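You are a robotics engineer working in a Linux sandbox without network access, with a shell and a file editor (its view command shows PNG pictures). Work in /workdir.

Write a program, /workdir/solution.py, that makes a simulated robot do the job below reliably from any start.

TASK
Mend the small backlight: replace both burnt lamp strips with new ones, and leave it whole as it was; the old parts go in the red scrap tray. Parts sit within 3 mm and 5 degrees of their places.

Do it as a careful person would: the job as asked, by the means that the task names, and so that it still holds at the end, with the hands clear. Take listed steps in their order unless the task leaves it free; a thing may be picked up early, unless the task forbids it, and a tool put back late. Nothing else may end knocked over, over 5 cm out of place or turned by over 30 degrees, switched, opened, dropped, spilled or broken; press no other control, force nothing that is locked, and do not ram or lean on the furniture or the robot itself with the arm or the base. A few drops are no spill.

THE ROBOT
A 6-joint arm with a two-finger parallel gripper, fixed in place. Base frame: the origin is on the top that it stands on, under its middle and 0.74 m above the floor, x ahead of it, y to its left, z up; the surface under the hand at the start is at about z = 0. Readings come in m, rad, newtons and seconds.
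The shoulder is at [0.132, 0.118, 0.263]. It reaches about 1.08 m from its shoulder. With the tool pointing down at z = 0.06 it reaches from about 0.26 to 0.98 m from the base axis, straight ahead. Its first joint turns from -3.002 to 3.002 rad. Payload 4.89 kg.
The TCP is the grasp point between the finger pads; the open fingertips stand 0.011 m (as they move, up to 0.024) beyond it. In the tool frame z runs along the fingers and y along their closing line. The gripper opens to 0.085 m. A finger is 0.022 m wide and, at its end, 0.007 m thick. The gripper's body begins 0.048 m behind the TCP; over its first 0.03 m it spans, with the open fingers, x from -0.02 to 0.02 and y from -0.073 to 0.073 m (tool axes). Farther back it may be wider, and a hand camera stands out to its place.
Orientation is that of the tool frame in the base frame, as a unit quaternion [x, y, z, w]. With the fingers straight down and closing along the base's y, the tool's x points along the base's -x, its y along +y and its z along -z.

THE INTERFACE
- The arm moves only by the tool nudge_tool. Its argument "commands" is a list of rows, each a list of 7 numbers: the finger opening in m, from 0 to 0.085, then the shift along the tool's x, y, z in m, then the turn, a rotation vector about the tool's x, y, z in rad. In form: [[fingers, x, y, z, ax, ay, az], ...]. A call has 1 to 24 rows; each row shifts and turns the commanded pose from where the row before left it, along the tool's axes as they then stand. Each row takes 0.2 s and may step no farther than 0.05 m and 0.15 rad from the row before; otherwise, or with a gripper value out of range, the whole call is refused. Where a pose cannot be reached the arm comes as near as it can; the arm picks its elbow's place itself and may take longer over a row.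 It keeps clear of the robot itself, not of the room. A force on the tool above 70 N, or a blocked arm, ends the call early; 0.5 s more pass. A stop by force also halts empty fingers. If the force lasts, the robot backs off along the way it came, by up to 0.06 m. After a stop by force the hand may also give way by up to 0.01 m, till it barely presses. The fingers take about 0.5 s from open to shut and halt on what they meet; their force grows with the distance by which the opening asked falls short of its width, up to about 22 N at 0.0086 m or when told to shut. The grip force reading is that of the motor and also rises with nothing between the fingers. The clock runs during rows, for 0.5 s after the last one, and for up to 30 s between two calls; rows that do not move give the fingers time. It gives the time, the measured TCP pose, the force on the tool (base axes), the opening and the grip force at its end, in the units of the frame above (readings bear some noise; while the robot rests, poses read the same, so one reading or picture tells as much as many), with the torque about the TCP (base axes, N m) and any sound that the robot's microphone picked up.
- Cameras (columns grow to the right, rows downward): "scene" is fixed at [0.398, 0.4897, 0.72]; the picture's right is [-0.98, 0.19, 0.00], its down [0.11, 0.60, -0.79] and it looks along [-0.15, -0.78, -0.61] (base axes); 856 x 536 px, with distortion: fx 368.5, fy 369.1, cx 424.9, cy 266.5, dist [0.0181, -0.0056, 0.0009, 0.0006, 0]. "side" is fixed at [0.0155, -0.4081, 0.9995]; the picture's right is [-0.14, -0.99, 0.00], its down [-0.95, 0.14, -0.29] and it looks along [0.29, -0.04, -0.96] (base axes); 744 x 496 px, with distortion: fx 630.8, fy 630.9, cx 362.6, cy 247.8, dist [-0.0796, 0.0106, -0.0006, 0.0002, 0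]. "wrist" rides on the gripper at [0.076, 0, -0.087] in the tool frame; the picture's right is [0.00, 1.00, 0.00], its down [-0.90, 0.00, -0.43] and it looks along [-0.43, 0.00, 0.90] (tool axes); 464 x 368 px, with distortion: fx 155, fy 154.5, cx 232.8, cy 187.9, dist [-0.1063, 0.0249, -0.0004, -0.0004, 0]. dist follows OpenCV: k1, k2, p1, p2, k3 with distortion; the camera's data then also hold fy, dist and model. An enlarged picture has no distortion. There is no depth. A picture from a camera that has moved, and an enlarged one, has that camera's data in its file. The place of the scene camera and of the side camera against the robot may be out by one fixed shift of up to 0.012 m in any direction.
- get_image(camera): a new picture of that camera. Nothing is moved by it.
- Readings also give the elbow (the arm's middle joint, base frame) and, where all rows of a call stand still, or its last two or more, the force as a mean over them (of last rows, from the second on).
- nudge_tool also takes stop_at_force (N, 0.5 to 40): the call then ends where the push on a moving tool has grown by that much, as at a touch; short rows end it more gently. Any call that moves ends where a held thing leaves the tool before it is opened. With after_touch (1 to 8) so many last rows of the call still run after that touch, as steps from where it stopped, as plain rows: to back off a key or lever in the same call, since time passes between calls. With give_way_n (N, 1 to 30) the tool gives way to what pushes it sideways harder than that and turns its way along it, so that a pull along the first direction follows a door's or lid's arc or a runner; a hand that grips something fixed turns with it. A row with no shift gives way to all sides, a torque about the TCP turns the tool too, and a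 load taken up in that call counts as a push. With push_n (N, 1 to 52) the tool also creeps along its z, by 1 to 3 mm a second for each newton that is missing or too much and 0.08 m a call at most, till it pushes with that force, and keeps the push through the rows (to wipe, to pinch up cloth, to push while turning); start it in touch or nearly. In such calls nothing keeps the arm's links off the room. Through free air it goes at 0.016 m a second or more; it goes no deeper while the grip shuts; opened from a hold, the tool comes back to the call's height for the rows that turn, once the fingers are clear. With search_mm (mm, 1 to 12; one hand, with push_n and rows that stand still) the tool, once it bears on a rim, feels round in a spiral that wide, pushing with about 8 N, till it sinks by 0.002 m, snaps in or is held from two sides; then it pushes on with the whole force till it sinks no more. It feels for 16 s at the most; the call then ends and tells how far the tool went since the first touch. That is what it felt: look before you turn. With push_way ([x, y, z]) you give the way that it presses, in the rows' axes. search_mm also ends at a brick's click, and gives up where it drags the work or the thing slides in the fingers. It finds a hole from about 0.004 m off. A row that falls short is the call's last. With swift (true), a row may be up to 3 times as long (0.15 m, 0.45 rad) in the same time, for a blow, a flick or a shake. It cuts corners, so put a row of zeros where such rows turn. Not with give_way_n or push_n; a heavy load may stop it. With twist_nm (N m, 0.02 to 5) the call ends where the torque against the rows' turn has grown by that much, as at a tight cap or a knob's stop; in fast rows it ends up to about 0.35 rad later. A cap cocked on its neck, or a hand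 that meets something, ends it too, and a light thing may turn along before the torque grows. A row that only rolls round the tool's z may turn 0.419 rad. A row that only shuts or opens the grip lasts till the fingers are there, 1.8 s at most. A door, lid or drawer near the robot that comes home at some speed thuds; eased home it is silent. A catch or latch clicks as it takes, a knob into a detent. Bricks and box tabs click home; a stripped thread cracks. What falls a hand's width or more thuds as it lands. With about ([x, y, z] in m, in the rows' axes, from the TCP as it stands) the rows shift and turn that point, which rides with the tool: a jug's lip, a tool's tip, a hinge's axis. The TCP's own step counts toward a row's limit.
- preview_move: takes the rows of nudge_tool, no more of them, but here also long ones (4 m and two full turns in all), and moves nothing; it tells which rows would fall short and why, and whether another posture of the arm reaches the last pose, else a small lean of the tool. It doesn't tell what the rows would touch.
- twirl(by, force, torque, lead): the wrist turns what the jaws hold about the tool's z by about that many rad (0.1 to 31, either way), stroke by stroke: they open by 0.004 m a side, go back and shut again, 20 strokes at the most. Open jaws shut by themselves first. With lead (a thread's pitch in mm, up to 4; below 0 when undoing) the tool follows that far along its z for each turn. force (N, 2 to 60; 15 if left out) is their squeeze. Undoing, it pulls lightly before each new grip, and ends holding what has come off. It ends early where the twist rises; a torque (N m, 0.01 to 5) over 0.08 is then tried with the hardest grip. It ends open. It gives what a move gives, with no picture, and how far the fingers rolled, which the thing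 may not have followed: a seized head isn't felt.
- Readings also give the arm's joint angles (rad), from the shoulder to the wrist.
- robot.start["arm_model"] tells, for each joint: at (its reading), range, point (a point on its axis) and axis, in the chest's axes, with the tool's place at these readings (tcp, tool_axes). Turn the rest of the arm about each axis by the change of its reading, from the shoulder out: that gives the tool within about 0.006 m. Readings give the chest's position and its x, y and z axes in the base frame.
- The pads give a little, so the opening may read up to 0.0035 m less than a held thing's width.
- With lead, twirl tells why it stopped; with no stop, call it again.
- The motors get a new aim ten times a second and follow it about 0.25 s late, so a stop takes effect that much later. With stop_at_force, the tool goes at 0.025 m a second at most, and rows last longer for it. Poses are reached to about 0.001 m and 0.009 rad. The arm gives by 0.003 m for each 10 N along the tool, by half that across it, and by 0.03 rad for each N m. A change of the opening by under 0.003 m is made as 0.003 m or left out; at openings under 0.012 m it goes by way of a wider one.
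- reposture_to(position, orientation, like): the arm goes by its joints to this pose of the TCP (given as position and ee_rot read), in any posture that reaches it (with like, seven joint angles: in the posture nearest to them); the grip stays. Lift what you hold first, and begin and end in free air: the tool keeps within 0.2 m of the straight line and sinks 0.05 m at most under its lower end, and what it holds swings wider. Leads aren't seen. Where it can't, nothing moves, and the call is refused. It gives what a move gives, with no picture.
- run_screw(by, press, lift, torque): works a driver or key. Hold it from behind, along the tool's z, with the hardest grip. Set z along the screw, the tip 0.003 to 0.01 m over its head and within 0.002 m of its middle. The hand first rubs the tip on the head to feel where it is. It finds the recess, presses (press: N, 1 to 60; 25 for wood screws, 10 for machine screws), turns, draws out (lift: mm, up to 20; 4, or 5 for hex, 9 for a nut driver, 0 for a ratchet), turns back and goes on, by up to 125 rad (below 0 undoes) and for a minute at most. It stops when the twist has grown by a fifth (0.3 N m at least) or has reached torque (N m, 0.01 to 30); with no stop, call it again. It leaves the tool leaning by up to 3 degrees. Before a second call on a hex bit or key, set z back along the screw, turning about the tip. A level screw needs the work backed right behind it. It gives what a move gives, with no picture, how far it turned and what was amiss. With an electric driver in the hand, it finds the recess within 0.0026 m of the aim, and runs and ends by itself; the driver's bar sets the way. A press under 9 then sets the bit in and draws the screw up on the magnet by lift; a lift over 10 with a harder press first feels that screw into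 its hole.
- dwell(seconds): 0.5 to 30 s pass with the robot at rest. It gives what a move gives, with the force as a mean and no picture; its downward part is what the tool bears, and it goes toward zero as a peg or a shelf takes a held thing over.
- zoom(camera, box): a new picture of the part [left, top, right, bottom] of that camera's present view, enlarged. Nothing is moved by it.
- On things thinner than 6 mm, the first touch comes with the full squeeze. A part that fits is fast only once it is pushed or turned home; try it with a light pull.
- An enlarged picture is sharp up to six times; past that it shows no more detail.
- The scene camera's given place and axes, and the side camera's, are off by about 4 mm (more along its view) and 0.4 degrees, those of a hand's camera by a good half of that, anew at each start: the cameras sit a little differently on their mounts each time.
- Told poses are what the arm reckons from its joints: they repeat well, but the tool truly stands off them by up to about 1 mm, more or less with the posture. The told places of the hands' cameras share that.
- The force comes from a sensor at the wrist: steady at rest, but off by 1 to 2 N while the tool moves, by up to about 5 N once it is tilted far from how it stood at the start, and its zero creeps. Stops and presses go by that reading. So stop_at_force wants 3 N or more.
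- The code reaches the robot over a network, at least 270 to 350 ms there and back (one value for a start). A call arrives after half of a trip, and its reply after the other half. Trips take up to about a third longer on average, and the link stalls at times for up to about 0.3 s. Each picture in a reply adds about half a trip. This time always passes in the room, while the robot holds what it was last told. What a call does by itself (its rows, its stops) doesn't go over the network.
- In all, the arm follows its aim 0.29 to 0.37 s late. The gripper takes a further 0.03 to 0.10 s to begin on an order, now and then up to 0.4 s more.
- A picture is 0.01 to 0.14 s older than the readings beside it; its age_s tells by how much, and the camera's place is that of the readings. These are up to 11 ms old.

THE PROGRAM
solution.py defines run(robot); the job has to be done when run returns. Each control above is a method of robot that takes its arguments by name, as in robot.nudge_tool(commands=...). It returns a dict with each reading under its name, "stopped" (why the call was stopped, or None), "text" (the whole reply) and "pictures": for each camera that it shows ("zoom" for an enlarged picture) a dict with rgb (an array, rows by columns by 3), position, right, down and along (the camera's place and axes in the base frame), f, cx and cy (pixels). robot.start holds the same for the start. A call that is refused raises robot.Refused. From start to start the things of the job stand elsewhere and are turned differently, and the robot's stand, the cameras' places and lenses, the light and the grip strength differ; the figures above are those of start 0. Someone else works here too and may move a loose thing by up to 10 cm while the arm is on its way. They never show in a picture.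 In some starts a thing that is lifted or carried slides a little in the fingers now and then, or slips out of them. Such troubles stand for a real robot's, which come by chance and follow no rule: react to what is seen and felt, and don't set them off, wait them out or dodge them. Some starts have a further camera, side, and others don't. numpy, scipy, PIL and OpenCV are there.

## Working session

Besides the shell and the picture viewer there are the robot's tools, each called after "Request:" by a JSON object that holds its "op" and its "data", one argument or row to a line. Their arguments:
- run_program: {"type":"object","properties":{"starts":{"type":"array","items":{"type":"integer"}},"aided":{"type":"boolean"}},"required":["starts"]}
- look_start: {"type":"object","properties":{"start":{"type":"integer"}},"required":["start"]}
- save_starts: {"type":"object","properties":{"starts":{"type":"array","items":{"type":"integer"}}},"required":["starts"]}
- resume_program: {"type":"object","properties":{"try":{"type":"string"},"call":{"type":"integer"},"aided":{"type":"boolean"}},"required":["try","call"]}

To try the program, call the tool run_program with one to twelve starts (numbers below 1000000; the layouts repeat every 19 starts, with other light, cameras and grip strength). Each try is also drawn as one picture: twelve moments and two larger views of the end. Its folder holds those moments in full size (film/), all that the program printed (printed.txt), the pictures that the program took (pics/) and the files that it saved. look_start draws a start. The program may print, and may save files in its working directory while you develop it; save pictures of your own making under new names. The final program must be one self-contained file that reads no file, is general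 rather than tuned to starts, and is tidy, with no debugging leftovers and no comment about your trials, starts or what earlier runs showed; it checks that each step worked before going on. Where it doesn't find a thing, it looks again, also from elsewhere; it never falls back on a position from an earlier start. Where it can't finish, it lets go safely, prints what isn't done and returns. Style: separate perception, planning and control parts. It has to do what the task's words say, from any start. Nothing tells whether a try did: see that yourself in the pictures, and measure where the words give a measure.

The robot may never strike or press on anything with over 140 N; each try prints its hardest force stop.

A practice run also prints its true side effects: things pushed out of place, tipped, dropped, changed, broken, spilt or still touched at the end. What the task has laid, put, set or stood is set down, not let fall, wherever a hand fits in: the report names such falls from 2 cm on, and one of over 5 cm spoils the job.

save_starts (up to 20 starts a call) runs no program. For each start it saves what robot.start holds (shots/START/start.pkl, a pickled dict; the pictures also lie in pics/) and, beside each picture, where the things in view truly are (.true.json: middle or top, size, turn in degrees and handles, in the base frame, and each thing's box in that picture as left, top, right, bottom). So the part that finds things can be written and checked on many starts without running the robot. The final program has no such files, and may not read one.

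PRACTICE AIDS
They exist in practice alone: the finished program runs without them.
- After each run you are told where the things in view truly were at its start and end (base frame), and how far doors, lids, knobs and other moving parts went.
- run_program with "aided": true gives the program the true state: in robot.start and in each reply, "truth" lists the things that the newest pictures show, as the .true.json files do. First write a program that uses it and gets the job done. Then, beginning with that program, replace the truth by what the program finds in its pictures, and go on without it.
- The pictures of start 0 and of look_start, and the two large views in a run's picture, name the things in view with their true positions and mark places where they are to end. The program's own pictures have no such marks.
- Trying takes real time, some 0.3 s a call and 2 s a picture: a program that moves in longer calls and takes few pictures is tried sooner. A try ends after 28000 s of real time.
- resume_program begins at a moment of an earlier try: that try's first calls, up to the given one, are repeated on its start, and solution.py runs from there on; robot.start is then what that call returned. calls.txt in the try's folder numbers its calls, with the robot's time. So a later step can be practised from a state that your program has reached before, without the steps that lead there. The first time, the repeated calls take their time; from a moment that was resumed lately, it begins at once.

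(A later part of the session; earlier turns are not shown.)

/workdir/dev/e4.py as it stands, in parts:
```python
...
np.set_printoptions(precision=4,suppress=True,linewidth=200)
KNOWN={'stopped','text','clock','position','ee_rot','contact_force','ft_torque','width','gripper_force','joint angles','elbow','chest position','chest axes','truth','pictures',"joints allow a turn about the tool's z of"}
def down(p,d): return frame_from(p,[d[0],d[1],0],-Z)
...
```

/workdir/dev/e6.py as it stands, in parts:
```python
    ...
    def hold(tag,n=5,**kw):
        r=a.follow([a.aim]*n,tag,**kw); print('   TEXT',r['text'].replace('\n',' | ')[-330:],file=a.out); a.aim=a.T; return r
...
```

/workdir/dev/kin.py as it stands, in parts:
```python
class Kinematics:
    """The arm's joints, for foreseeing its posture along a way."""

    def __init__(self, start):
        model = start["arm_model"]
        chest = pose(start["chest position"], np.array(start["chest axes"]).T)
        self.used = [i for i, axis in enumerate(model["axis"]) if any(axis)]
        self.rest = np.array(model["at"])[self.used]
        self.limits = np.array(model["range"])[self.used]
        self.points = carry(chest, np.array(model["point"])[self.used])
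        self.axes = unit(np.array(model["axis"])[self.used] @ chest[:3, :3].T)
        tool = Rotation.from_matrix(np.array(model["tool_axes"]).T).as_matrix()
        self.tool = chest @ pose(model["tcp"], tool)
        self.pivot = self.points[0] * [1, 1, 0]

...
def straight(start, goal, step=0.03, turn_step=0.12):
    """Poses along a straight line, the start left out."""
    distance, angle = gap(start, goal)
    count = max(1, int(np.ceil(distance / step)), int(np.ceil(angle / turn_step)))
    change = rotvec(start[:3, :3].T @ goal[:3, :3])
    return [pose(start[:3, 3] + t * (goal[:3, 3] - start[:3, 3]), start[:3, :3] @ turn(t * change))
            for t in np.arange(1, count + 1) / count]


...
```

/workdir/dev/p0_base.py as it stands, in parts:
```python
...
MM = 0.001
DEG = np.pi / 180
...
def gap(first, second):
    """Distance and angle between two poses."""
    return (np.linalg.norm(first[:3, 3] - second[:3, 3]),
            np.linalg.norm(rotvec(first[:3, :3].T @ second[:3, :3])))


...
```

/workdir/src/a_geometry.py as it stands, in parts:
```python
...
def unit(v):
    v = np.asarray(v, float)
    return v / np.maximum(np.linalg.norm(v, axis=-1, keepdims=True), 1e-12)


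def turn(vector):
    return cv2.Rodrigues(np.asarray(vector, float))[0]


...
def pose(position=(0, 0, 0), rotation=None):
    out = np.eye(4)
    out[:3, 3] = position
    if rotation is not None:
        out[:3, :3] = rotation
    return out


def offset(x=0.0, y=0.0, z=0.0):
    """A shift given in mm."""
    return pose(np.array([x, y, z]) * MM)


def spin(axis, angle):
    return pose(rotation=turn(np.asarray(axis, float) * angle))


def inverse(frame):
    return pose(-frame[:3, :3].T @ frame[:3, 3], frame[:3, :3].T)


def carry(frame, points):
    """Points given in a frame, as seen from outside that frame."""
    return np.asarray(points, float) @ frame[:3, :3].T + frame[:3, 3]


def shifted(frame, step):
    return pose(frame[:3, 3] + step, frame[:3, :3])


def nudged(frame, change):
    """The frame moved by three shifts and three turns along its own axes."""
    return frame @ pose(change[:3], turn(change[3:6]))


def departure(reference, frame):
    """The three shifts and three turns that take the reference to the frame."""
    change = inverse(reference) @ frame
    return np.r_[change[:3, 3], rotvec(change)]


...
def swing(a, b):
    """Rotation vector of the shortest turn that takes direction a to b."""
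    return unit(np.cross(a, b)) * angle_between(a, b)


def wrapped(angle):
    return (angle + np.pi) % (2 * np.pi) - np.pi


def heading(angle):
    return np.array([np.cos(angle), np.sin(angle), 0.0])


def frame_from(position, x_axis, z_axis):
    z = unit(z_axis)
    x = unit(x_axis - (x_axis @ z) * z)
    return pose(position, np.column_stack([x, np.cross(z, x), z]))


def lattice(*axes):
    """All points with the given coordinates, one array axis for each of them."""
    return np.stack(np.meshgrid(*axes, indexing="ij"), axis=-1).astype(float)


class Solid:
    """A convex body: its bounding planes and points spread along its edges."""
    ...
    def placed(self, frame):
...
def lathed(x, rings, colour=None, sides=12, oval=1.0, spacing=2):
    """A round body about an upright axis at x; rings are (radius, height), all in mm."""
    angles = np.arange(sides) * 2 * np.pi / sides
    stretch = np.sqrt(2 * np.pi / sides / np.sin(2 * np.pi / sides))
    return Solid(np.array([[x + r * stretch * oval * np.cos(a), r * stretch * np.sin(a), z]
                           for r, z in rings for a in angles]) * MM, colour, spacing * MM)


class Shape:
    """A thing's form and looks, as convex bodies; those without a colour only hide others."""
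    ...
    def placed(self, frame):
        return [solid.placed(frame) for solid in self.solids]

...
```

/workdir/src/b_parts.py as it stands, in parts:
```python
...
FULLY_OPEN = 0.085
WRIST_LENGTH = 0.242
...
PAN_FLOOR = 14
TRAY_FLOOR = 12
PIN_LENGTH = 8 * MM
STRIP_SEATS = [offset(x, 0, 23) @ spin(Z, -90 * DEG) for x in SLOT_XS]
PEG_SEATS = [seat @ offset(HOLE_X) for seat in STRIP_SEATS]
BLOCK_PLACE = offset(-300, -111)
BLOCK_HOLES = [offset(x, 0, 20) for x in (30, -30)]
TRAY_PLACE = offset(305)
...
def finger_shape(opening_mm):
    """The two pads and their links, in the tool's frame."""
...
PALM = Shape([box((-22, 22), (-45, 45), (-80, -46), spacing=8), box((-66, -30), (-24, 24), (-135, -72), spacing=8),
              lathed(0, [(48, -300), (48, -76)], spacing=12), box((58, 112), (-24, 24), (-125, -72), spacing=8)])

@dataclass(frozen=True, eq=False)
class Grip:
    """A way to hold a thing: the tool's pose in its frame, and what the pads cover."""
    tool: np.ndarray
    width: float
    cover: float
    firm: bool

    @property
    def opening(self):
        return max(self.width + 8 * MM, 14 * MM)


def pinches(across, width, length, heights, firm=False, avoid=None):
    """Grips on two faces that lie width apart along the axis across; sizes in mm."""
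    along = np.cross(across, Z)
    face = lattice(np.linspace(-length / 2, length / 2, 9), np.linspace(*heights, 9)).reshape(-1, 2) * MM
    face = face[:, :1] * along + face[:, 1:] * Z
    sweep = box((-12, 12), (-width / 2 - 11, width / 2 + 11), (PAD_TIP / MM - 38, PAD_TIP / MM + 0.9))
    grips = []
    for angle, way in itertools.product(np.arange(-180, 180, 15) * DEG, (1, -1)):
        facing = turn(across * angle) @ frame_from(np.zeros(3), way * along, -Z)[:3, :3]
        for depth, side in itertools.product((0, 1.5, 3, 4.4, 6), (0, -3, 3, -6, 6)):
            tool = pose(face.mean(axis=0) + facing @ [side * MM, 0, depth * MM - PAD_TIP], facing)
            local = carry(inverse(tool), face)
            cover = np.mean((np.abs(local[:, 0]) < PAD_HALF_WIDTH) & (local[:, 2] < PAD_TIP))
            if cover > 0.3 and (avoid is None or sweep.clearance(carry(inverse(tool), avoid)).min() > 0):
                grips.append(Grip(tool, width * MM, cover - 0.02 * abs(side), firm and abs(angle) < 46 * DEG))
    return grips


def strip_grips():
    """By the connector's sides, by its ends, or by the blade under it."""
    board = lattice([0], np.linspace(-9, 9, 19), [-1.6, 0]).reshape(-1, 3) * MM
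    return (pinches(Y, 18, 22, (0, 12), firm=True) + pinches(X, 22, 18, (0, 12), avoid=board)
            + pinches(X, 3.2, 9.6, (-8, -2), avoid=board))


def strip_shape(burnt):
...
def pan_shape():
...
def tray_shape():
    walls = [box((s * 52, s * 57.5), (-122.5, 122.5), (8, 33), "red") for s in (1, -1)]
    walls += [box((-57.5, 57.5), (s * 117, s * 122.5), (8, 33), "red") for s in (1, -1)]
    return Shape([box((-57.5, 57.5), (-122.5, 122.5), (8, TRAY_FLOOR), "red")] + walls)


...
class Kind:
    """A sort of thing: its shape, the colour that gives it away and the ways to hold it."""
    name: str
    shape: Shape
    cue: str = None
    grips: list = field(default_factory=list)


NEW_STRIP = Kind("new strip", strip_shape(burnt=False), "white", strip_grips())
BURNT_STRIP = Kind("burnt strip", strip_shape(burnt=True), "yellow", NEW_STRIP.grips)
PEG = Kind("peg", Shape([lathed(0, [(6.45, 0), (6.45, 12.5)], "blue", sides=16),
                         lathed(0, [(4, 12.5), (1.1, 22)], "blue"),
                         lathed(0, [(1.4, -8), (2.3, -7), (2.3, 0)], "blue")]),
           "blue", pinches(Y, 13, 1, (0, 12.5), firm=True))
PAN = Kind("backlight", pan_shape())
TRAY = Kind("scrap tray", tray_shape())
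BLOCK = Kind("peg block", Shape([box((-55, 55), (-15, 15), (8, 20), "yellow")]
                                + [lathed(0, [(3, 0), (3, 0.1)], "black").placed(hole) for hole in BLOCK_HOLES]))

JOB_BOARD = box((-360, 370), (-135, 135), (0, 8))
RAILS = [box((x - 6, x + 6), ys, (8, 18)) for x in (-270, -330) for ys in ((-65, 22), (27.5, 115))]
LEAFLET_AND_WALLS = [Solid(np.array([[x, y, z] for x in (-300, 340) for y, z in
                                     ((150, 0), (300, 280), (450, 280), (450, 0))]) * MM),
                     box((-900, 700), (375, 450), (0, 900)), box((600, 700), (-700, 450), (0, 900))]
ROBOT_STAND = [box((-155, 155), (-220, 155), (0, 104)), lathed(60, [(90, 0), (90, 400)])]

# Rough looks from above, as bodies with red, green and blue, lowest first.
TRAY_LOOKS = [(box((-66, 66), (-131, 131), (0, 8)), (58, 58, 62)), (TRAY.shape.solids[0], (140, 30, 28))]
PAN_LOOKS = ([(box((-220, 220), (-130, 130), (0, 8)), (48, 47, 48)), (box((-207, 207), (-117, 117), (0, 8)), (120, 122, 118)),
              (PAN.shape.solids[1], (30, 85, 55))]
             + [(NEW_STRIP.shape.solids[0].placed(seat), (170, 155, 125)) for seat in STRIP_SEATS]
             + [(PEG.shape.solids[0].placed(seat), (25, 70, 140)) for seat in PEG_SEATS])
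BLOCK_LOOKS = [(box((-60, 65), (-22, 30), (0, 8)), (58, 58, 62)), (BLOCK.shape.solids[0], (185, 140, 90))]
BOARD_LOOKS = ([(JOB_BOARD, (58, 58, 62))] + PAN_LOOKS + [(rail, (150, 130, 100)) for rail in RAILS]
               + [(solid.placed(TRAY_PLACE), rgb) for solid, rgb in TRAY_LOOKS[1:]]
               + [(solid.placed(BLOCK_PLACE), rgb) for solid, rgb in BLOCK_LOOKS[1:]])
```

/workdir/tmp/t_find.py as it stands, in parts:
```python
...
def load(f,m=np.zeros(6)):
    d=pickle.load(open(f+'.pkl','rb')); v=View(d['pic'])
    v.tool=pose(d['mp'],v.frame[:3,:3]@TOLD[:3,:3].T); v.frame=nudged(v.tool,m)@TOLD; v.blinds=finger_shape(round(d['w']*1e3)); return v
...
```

```bash
cd /workdir; python3 - <<'E'
s=open('src/b_parts.py').read()
s=s.replace("ROBOT_STAND = [box((-155, 155), (-220, 155), (0, 104)), lathed(60, [(90, 0), (90, 400)])]","ROBOT_STAND = box((-155, 155), (-220, 155), (0, 104))")
s=s.replace('''    cover: float
    firm: bool
''','''    cost: float
    firm: bool
''').replace('''"""A way to hold a thing: the tool's pose in its frame, and what the pads cover."""''','''"""A way to hold a thing: the tool's pose in its frame; only a firm one can plug it in."""''')
s=s.replace('''                grips.append(Grip(tool, width * MM, cover - 0.02 * abs(side), firm and abs(angle) < 46 * DEG))
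''','''                cost = 3 * max(0.75 - cover, 0) + 0.04 * abs(side) + 0.01 * depth
                grips.append(Grip(tool, width * MM, cost, firm and abs(angle) < 46 * DEG))
''')
s=s.replace('''    grips: list = field(default_factory=list)
''','''    grips: list = field(default_factory=list)
    twins: tuple = (np.eye(4),)
    looks: list = None
''').replace('''"""A sort of thing: its shape, the colour that gives it away and the ways to hold it."""''','''"""A sort of thing: the colour that gives it away, ways to hold it, turns that leave it the same."""''')
a=s.index('NEW_STRIP = Kind')
s=s[:a]+'''NEW_STRIP = Kind("new strip", strip_shape(burnt=False), "white", strip_grips())
BURNT_STRIP = Kind("burnt strip", strip_shape(burnt=True), "yellow", NEW_STRIP.grips)
PEG = Kind("peg", Shape([lathed(0, [(6.45, 0), (6.45, 12.5)], "blue", sides=16),
                         lathed(0, [(4, 12.5), (1.1, 22)], "blue"),
                         lathed(0, [(1.4, -8), (2.3, -7), (2.3, 0)], "blue")]),
           "blue", pinches(Y, 13, 1, (0, 12.5), firm=True), tuple(spin(Z, k * 15 * DEG) for k in range(24)))

# The fixtures also have rough looks from above: bodies with red, green and blue, the lowest first.
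SLATE = (58, 58, 62)
PAN = Kind("backlight", pan_shape(), looks=(
    [(box((-220, 220), (-130, 130), (0, 8)), (48, 47, 48)), (box((-207, 207), (-117, 117), (0, 8)), (120, 122, 118)),
     (box((-180, 180), (-9, 9), (0, 8)), (30, 85, 55))]
    + [(NEW_STRIP.shape.solids[0].placed(seat), (170, 155, 125)) for seat in STRIP_SEATS]
    + [(PEG.shape.solids[0].placed(seat), (25, 70, 140)) for seat in PEG_SEATS]))
TRAY = Kind("scrap tray", tray_shape(), looks=[(box((-66, 66), (-131, 131), (0, 8)), SLATE),
                                               (tray_shape().solids[0], (140, 30, 28))])
BLOCK = Kind("peg block", block_shape(), looks=[(box((-60, 65), (-22, 30), (0, 8)), SLATE),
                                                (block_shape().solids[0], (185, 140, 90))])

JOB_BOARD = box((-360, 370), (-135, 135), (0, 8))
RAILS = [box((x - 6, x + 6), ys, (8, 18)) for x in (-270, -330) for ys in ((-65, 22), (27.5, 115))]
BOARD_LOOKS = ([(JOB_BOARD, SLATE)] + PAN.looks + [(rail, (150, 130, 100)) for rail in RAILS]
               + [(solid.placed(place), rgb) for kind, place in ((TRAY, TRAY_PLACE), (BLOCK, BLOCK_PLACE))
                  for solid, rgb in kind.looks[1:]])
LEAFLET_AND_WALLS = [Solid(np.array([[x, y, z] for x in (-300, 340) for y, z in
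                                     ((150, 0), (300, 280), (450, 280), (450, 0))]) * MM),
                     box((-900, 700), (375, 450), (0, 900)), box((600, 700), (-700, 450), (0, 900))]
ROBOT_STAND = box((-155, 155), (-220, 155), (0, 104))
'''
s=s.replace('''@dataclass(frozen=True, eq=False)
class Kind''','''def block_shape():
    holes = [lathed(0, [(3, 0), (3, 0.1)], "black").placed(hole) for hole in BLOCK_HOLES]
    return Shape([box((-55, 55), (-15, 15), (8, 20), "yellow")] + holes)


@dataclass(frozen=True, eq=False)
class Kind''')
open('src/b_parts.py','w').write(s)
E
cat > src/d_plan.py <<'E'


# ======================================================================
# Planning
# ======================================================================

TRAVEL_HEIGHT = 57 * MM
TRAVEL_GAP = 11 * MM
PAD_GAP = 1.0 * MM


class Thing:
    """A thing in the room; its place is given in the frame of whatever holds it."""

    def __init__(self, kind, place, holder=None):
        self.kind, self.place, self.holder = kind, place, holder
        self.lost = False

    @property
    def frame(self):
        return self.holder.frame @ self.place if self.holder else self.place

    @property
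    def marks(self):
        return carry(self.frame, self.kind.shape.corners)

    def put(self, frame, holder=None):
        self.holder, self.place = holder, inverse(holder.frame) @ frame if holder else frame


@dataclass(eq=False)
class Target:
    """Where a thing should go: places in a fixture's frame, and how it gets in there."""
    fixture: Thing
    places: list
    costs: list = None
    depth: float = 0.0
    snaps: bool = False


def resting(shape, frame, floor_mm):
    """The frame raised or lowered till the shape stands on a floor."""
    return shifted(frame, Z * (floor_mm * MM - carry(frame, shape.corners)[:, 2].min()))


class Terrain:
    """The heights of everything on the table, as a map in the job board's frame."""
    LOW, HIGH, STEP = np.array([-0.9, -0.7]), np.array([0.7, 0.45]), 1.25 * MM

    def __init__(self, board):
        self.to_map = inverse(board)
        self.heights = np.zeros(np.ceil((self.HIGH - self.LOW) / self.STEP).astype(int), np.float32)

    def cells(self, points):
        cells = ((points[:, :2] - self.LOW) / self.STEP).round().astype(int)
        return np.clip(cells, 0, np.array(self.heights.shape) - 1)

    def plus(self, solids):
        """A copy with further bodies on it, each made a cell wider all round."""
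        grown = copy.copy(self)
        grown.heights = self.heights.copy()
        for solid in (solid.placed(self.to_map) for solid in solids):
            cells = self.cells(solid.corners)
            low, high = np.maximum(cells.min(axis=0) - 1, 0), np.minimum(cells.max(axis=0) + 2, self.heights.shape)
            spots = lattice(*[self.LOW[i] + np.arange(low[i], high[i]) * self.STEP for i in (0, 1)], [0])[:, :, 0]
            patch = grown.heights[low[0]:high[0], low[1]:high[1]]
            patch[:] = np.maximum(patch, ndimage.maximum_filter(solid.top(spots), 3))
        return grown

    def clearance(self, points):
        """The least height of the points over what lies under them."""
        local = carry(self.to_map, points)
        return (local[:, 2] - self.heights[tuple(self.cells(local).T)]).min()


class Scene:
    """What the robot knows of the job board and the things on it."""

    def __init__(self, board):
        self.board = board
        self.pan, self.tray = Thing(PAN, board), Thing(TRAY, board @ TRAY_PLACE)
        self.block = Thing(BLOCK, board @ BLOCK_PLACE)
        self.parts = []
        furniture = [solid.placed(board) for solid in [JOB_BOARD] + RAILS + LEAFLET_AND_WALLS]
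        self.ground = Terrain(board).plus(furniture + [ROBOT_STAND])

    def add(self, kind, place, holder=None):
        self.parts.append(Thing(kind, place, holder))
        return self.parts[-1]

    def terrain(self, without=None):
        things = [self.pan, self.tray, self.block] + [part for part in self.parts if part is not without]
        return self.ground.plus([solid for thing in things for solid in thing.kind.shape.placed(thing.frame)])

    def assembly(self, fixture):
        """A fixture's shape with all that is plugged into it."""
        held = [solid for part in self.parts if part.holder is fixture for solid in part.kind.shape.placed(part.place)]
        return Shape(fixture.kind.shape.solids + held)

    def socket(self, slot):
        return Target(self.pan, [STRIP_SEATS[slot]], depth=PIN_LENGTH, snaps=True)

    def peg_hole(self, slot):
        return Target(self.pan, [PEG_SEATS[slot] @ twin for twin in PEG.twins], depth=PIN_LENGTH, snaps=True)

    def parking(self):
        return Target(self.block, [hole @ twin for hole in BLOCK_HOLES for twin in PEG.twins], depth=PIN_LENGTH)

    def scrap(self):
        lanes = list(itertools.product((-20, 20, -26, 26, -12, 12, 0), (-90, 90), (0, -45, 45, -90, 90, 180)))
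        places = [resting(BURNT_STRIP.shape, offset(x) @ spin(Z, yaw * DEG) @ spin(X, roll * DEG), TRAY_FLOOR)
                  for x, yaw, roll in lanes]
        return Target(self.tray, places, [abs(abs(x) - 20) / 20 + abs(roll) / 45 for x, _, roll in lanes])

    def bench(self, kind):
        """Places between the backlight's strips for taking a thing afresh, the more upright the better."""
        if kind is PEG:
            rolls = [(0, 2.0), (90, 0.0)]
            turns = np.arange(0, 360, 30)
        else:
            rolls = [(side * roll, roll / 12) for roll in (0, 15, 75, 90, 105, 120, 180) for side in (1, -1)]
            turns = (-90, 90)
        lanes = list(itertools.product((-100, 0, 100), turns, rolls))
        places = [resting(kind.shape, offset(x) @ spin(Z, yaw * DEG) @ spin(X, roll * DEG), PAN_FLOOR + 1)
                  for x, yaw, (roll, _) in lanes]
        return Target(self.pan, places, [cost for _, _, (_, cost) in lanes])


class Kinematics:
    """The arm's joints, for foreseeing its posture along a way."""

    def __init__(self, start):
        model = start["arm_model"]
        chest = pose(start["chest position"], np.array(start["chest axes"]).T)
        self.used = [i for i, axis in enumerate(model["axis"]) if any(axis)]
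        self.rest = np.array(model["at"])[self.used]
        self.limits = np.array(model["range"])[self.used] + [0.04, -0.04]
        self.points = carry(chest, np.array(model["point"])[self.used])
        self.axes = unit(np.array(model["axis"])[self.used] @ chest[:3, :3].T)
        self.tool = chest @ pose(model["tcp"], Rotation.from_matrix(np.array(model["tool_axes"]).T).as_matrix())
        self.pivot = self.points[0] * [1, 1, 0]

    def forward(self, joints):
        """The tool's pose, and a point and the direction of each joint's axis."""
        frame, points, axes = np.eye(4), [], []
        for point, axis, angle in zip(self.points, self.axes, joints - self.rest):
            points.append(carry(frame, point))
            axes.append(frame[:3, :3] @ axis)
            rotation = turn(axis * angle)
            frame = frame @ pose(point - rotation @ point, rotation)
        return frame @ self.tool, np.array(points), np.array(axes)

    def solve(self, goal, joints):
        """Joints near the given ones, within their limits, that put the tool at the goal; or None."""
        for _ in range(30):
            tool, points, axes = self.forward(joints)
            error = np.r_[goal[:3, 3] - tool[:3, 3], cv2.Rodrigues(goal[:3, :3] @ tool[:3, :3].T)[0].ravel()]
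            if np.abs(error).max() < 3e-4:
                return joints if np.all((self.limits[:, 0] < joints) & (joints < self.limits[:, 1])) else None
            jacobian = np.vstack([np.cross(axes, tool[:3, 3] - points).T, axes.T])
            step = np.linalg.solve(jacobian.T @ jacobian + 1e-5 * np.eye(len(joints)), jacobian.T @ error)
            joints = joints + step * min(1.0, 0.4 / np.abs(step).max())
        return None

    def underside(self, joints):
        """Points round the forearm and the wrist."""
        points = self.forward(joints)[1][2:]
        centres = np.linspace(points[:-1], points[1:], 4).reshape(-1, 1, 3)
        around = unit(lattice([-1, 0, 1], [-1, 0, 1], [-1, 0]).reshape(-1, 3))
        return (centres + 0.075 * around).reshape(-1, 3)


def straight(start, goal, step=0.025, turn_step=0.12):
    """Poses along a straight line, the start left out."""
    distance, angle = gap(start, goal)
    count = max(1, int(np.ceil(distance / step)), int(np.ceil(angle / turn_step)))
    change = departure(start, goal)
    return [nudged(start, change * t) for t in np.arange(1, count + 1) / count]


def sweep(start, goal, pivot, extra_turn, step=0.03, turn_step=0.125):
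    """Poses on an arc round a pivot, or on a line without one; the hand may roll the long way round."""
    lean = swing(start[:3, 2], goal[:3, 2])
    rest = (turn(lean) @ start[:3, :3]).T @ goal[:3, :3]
    roll = np.arctan2(rest[1, 0], rest[0, 0]) + extra_turn
    centre = start[:3, 3] if pivot is None else pivot
    ends = np.array([start[:3, 3], goal[:3, 3]]) - centre
    radius, bearing = np.hypot(ends[:, 0], ends[:, 1]), np.arctan2(ends[:, 1], ends[:, 0])
    round_by = 0.0 if pivot is None else wrapped(bearing[1] - bearing[0])
    length = np.linalg.norm([radius.max() * round_by, radius[1] - radius[0], ends[1, 2] - ends[0, 2]])
    count = max(1, int(np.ceil(length / step)), int(np.ceil(np.hypot(roll, np.linalg.norm(lean)) / turn_step)))
    return [pose(centre + heading(bearing[1] - (1 - t) * round_by) * np.interp(t, [0, 1], radius)
                 + Z * np.interp(t, [0, 1], ends[:, 2]),
                 turn(t * lean) @ start[:3, :3] @ turn(t * roll * Z))
            for t in np.arange(1, count + 1) / count]


def way_out(tool):
    """The most upright direction in which the pads slide off what is between them."""
    return unit(Z - tool[2, 1] * tool[:3, 1])


def hand_points(opening, load=None):
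    """Points over the hand and what it holds, in the tool's frame."""
    points = [finger_shape(round(opening / MM)).skin, PALM.skin]
    return np.vstack(points + ([carry(load.place, load.kind.shape.skin)] if load else []))


def turn_angles(tools, reference):
    """The angle by which each of many poses is turned against one."""
    trace = np.einsum("...ij,ij->...", tools[..., :3, :3], reference[:3, :3])
    return np.arccos(np.clip((trace - 1) / 2, -1, 1))


class Choices:
    """Tool poses with their costs; those that turn out not to work are struck off."""

    def __init__(self, tools, costs):
        self.tools, self.costs, self.passed = tools, costs, set()

    def passes(self, index, test, widely=False):
        """Test one pose; if it fails widely, the poses much like it go with it."""
        if (index, widely) in self.passed or test(index, self.tools[index]):
            self.passed.add((index, widely))
            return True
        if widely:
            near = np.linalg.norm(self.tools[..., :3, 3] - self.tools[index][:3, 3], axis=-1) < 0.015
            self.costs[near & (turn_angles(self.tools, self.tools[index]) < 17 * DEG)] = np.inf
        self.costs[index] = np.inf
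        return False


class Planner:
    """Chooses grips, places, viewpoints and ways; it asks the arm what it can reach but never moves it."""

    def __init__(self, scene, arm):
        self.scene, self.arm = scene, arm

    def strain(self, tools):
        """How awkward each of many tool poses is; inf for those out of the question."""
        wrist = tools[..., :3, 3] - WRIST_LENGTH * tools[..., :3, 2] - self.arm.kinematics.pivot
        radius, lean = np.hypot(wrist[..., 0], wrist[..., 1]), np.arccos(np.clip(-tools[..., 2, 2], -1, 1))
        towards_leaflet = tools[..., :3, 0] @ self.scene.board[:3, 1]
        cost = (lean / (30 * DEG)) ** 2 + (np.maximum(0.34 - radius, 0) / 0.04) ** 2 + 0.3 * (1 + towards_leaflet)
        return np.where((lean < 67 * DEG) & (radius > 0.27), cost, np.inf)

    def grip_strain(self, tools):
        slant = np.abs(tools[..., 2, 1])
        return np.where(slant < 0.55, self.strain(tools) + (slant / 0.3) ** 2, np.inf)

    @staticmethod
    def shortfall(tool, body, terrain):
        """How much higher the tool would have to be for travelling."""
        points = carry(tool, body)
        return max(0.0, TRAVEL_GAP - terrain.clearance(points), TRAVEL_HEIGHT - points[:, 2].min())

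    def hover(self, tool, body, terrain, direction=Z):
        """The pose from which the tool comes down to its work."""
        return shifted(tool, direction * max(self.shortfall(tool, body, terrain) / direction[2], 20 * MM))

    def way(self, goal, body, terrain, beyond=None):
        """The shortest clear way to a pose from which the arm can also go on to beyond; or None."""
        start, ways = self.arm.frame, []
        ends = [shifted(end, Z * self.shortfall(end, body, terrain)) for end in (start, goal)]
        for pivot, extra_turn in itertools.product((None, self.arm.kinematics.pivot), (0, -2 * np.pi, 2 * np.pi)):
            middle = [ends[0]] + sweep(*ends, pivot, extra_turn)
            lift = max(self.shortfall(tool, body[::3], terrain) for tool in middle)
            middle = [shifted(tool, Z * lift) for tool in middle]
            rise, fall = (straight(a, b) + [b] if gap(a, b)[0] > 4 * MM else [b]
                          for a, b in ((start, middle[0]), (middle[-1], goal)))
            if lift < 0.25:
                ways.append(rise + middle[1:] + fall)
        last = [] if beyond is None else straight(goal, beyond)
        for way in sorted(ways, key=len):
            if self.arm_clear(way + last, terrain) and self.arm.can_follow(way + last):
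                return way
        return None

    def arm_clear(self, way, terrain):
        joints = self.arm.joints
        for tool in way:
            joints = self.arm.kinematics.solve(tool, joints)
            if joints is None or terrain.clearance(self.arm.kinematics.underside(joints)) < 0:
                return False
        return True

    def way_down(self, tool, body, terrain, direction=Z, spare=4 * MM):
        """The way to the hover pose over a work pose, if the arm reaches that and a little deeper."""
        return self.way(self.hover(tool, body, terrain, direction), body, terrain, shifted(tool, -spare * direction))

    @staticmethod
    def hand_fits(tool, grip, terrain, least=PAD_GAP):
        return all(terrain.clearance(carry(tool, hand_points(opening))) > least for opening in (grip.opening, grip.width))

    @staticmethod
    def load_fits(kind, frame, target, terrain):
        return terrain.clearance(carry(frame, kind.shape.skin)) + target.depth > -1.5 * MM

    def destinations(self, kind, target, holds, terrain):
        """Choices of the tool's pose at a target, one row for each place and a column for each hold."""
        frames = target.fixture.frame @ np.array(target.places)
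        costs = np.where([self.load_fits(kind, frame, target, terrain) for frame in frames], target.costs or 0.0, np.inf)
        tools = frames[:, None] @ holds
        return Choices(tools, self.grip_strain(tools) + costs[:, None])

    def transfer(self, thing, target, gap_needed=PAD_GAP):
        """The grip and the tool's pose with which a thing is best taken for a target; or None."""
        terrain = self.scene.terrain(without=thing)
        grips = [grip for grip in thing.kind.grips if grip.firm or not target.snaps]
        holds, grip_costs = np.array([grip.tool for grip in grips]), np.array([grip.cost for grip in grips])
        takes = (thing.frame @ np.array(thing.kind.twins))[:, None] @ holds
        ends = [Choices(takes, self.grip_strain(takes)), self.destinations(thing.kind, target, holds, terrain)]

        def fits(index, tool):
            return self.hand_fits(tool, grips[index[1]], terrain, gap_needed)

        def reached(index, tool):
            return self.way_down(tool, hand_points(grips[index[1]].opening), terrain) is not None

        while True:
            totals = grip_costs + sum(end.costs.min(axis=0) for end in ends)
            column = totals.argmin()
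            if np.isinf(totals[column]):
                return None
            best = [(end, (end.costs[:, column].argmin(), column)) for end in ends]
            if (all(end.passes(index, fits) for end, index in best)
                    and all(end.passes(index, reached, widely=True) for end, index in best)):
                return grips[column], takes[best[0][1]]

    def placement(self, thing, grip, target):
        """For a thing in the hand: its best place at a target and the way to over there; or None."""
        terrain, body = self.scene.terrain(without=thing), hand_points(grip.width, thing)
        choices = self.destinations(thing.kind, target, inverse(thing.place)[None], terrain)
        choices.costs += 0.25 * turn_angles(choices.tools, self.arm.frame)
        ways = []

        def reached(_, tool):
            ways.append(self.way_down(tool, body, terrain))
            return ways[-1] is not None

        while np.isfinite(choices.costs.min()):
            index = (choices.costs.argmin(), 0)
            if (choices.passes(index, lambda _, tool: self.hand_fits(tool, grip, terrain, 0.0))
                    and choices.passes(index, reached, widely=True)):
                return target.places[index[0]], ways[-1]
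        return None

    def viewpoint(self, marks, eye, mount, facing=None):
        """The way to a pose that has the hand's camera at the eye and the marks in sight; or None."""
        leans = [np.zeros(3)] + [lean * heading(bearing) for lean in np.array([15, 30, 45]) * DEG
                                 for bearing in np.arange(8) * 45 * DEG]
        rotations = np.array([turn(lean) @ frame_from(eye, heading(yaw), -Z)[:3, :3]
                              for lean in leans for yaw in np.arange(24) * 15 * DEG])
        tools = np.array([pose(eye - rotation @ mount[:3, 3], rotation) for rotation in rotations])
        rays = (marks - eye) @ rotations
        ahead = np.arctan2(-rays[..., 0], rays[..., 2])
        aside = np.arctan2(np.abs(rays[..., 1]), np.hypot(rays[..., 0], rays[..., 2]))
        hidden = ((ahead < -21 * DEG) | (ahead > 30 * DEG) | (aside > 48 * DEG)).mean(axis=1)
        turning = 0.3 * turn_angles(tools, self.arm.frame) if facing is None else 3 * turn_angles(tools, facing) ** 2
        choices = Choices(tools, np.where(hidden < 0.6, self.strain(tools) + 8 * hidden + turning, np.inf))
        terrain, body, ways = self.scene.terrain(), hand_points(FULLY_OPEN), []

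        def reached(_, tool):
            ways.append(self.way(tool, body, terrain))
            return ways[-1] is not None

        for _ in range(60):
            index = choices.costs.argmin()
            if (np.isfinite(choices.costs[index])
                    and choices.passes(index, lambda _, tool: self.shortfall(tool, body, terrain) == 0)
                    and choices.passes(index, reached, widely=True)):
                return ways[-1]
        return None
E
df -h /workdir | tail -1; ls runs/010_start18/pics | head -5; cat runs/010_start18/calls.txt | tail -3; grep -rh "in reach\|fall short" runs/*/printed.txt | cut -c1-300 | head -5
```

```text
/dev/vda        252G  1.8G   80G   3% /
000_scene.json
000_scene.png
000_side.json
000_side.png
000_wrist.json
249 500.3 s nudge_tool
250 502.1 s nudge_tool
251 504.1 s nudge_tool
```

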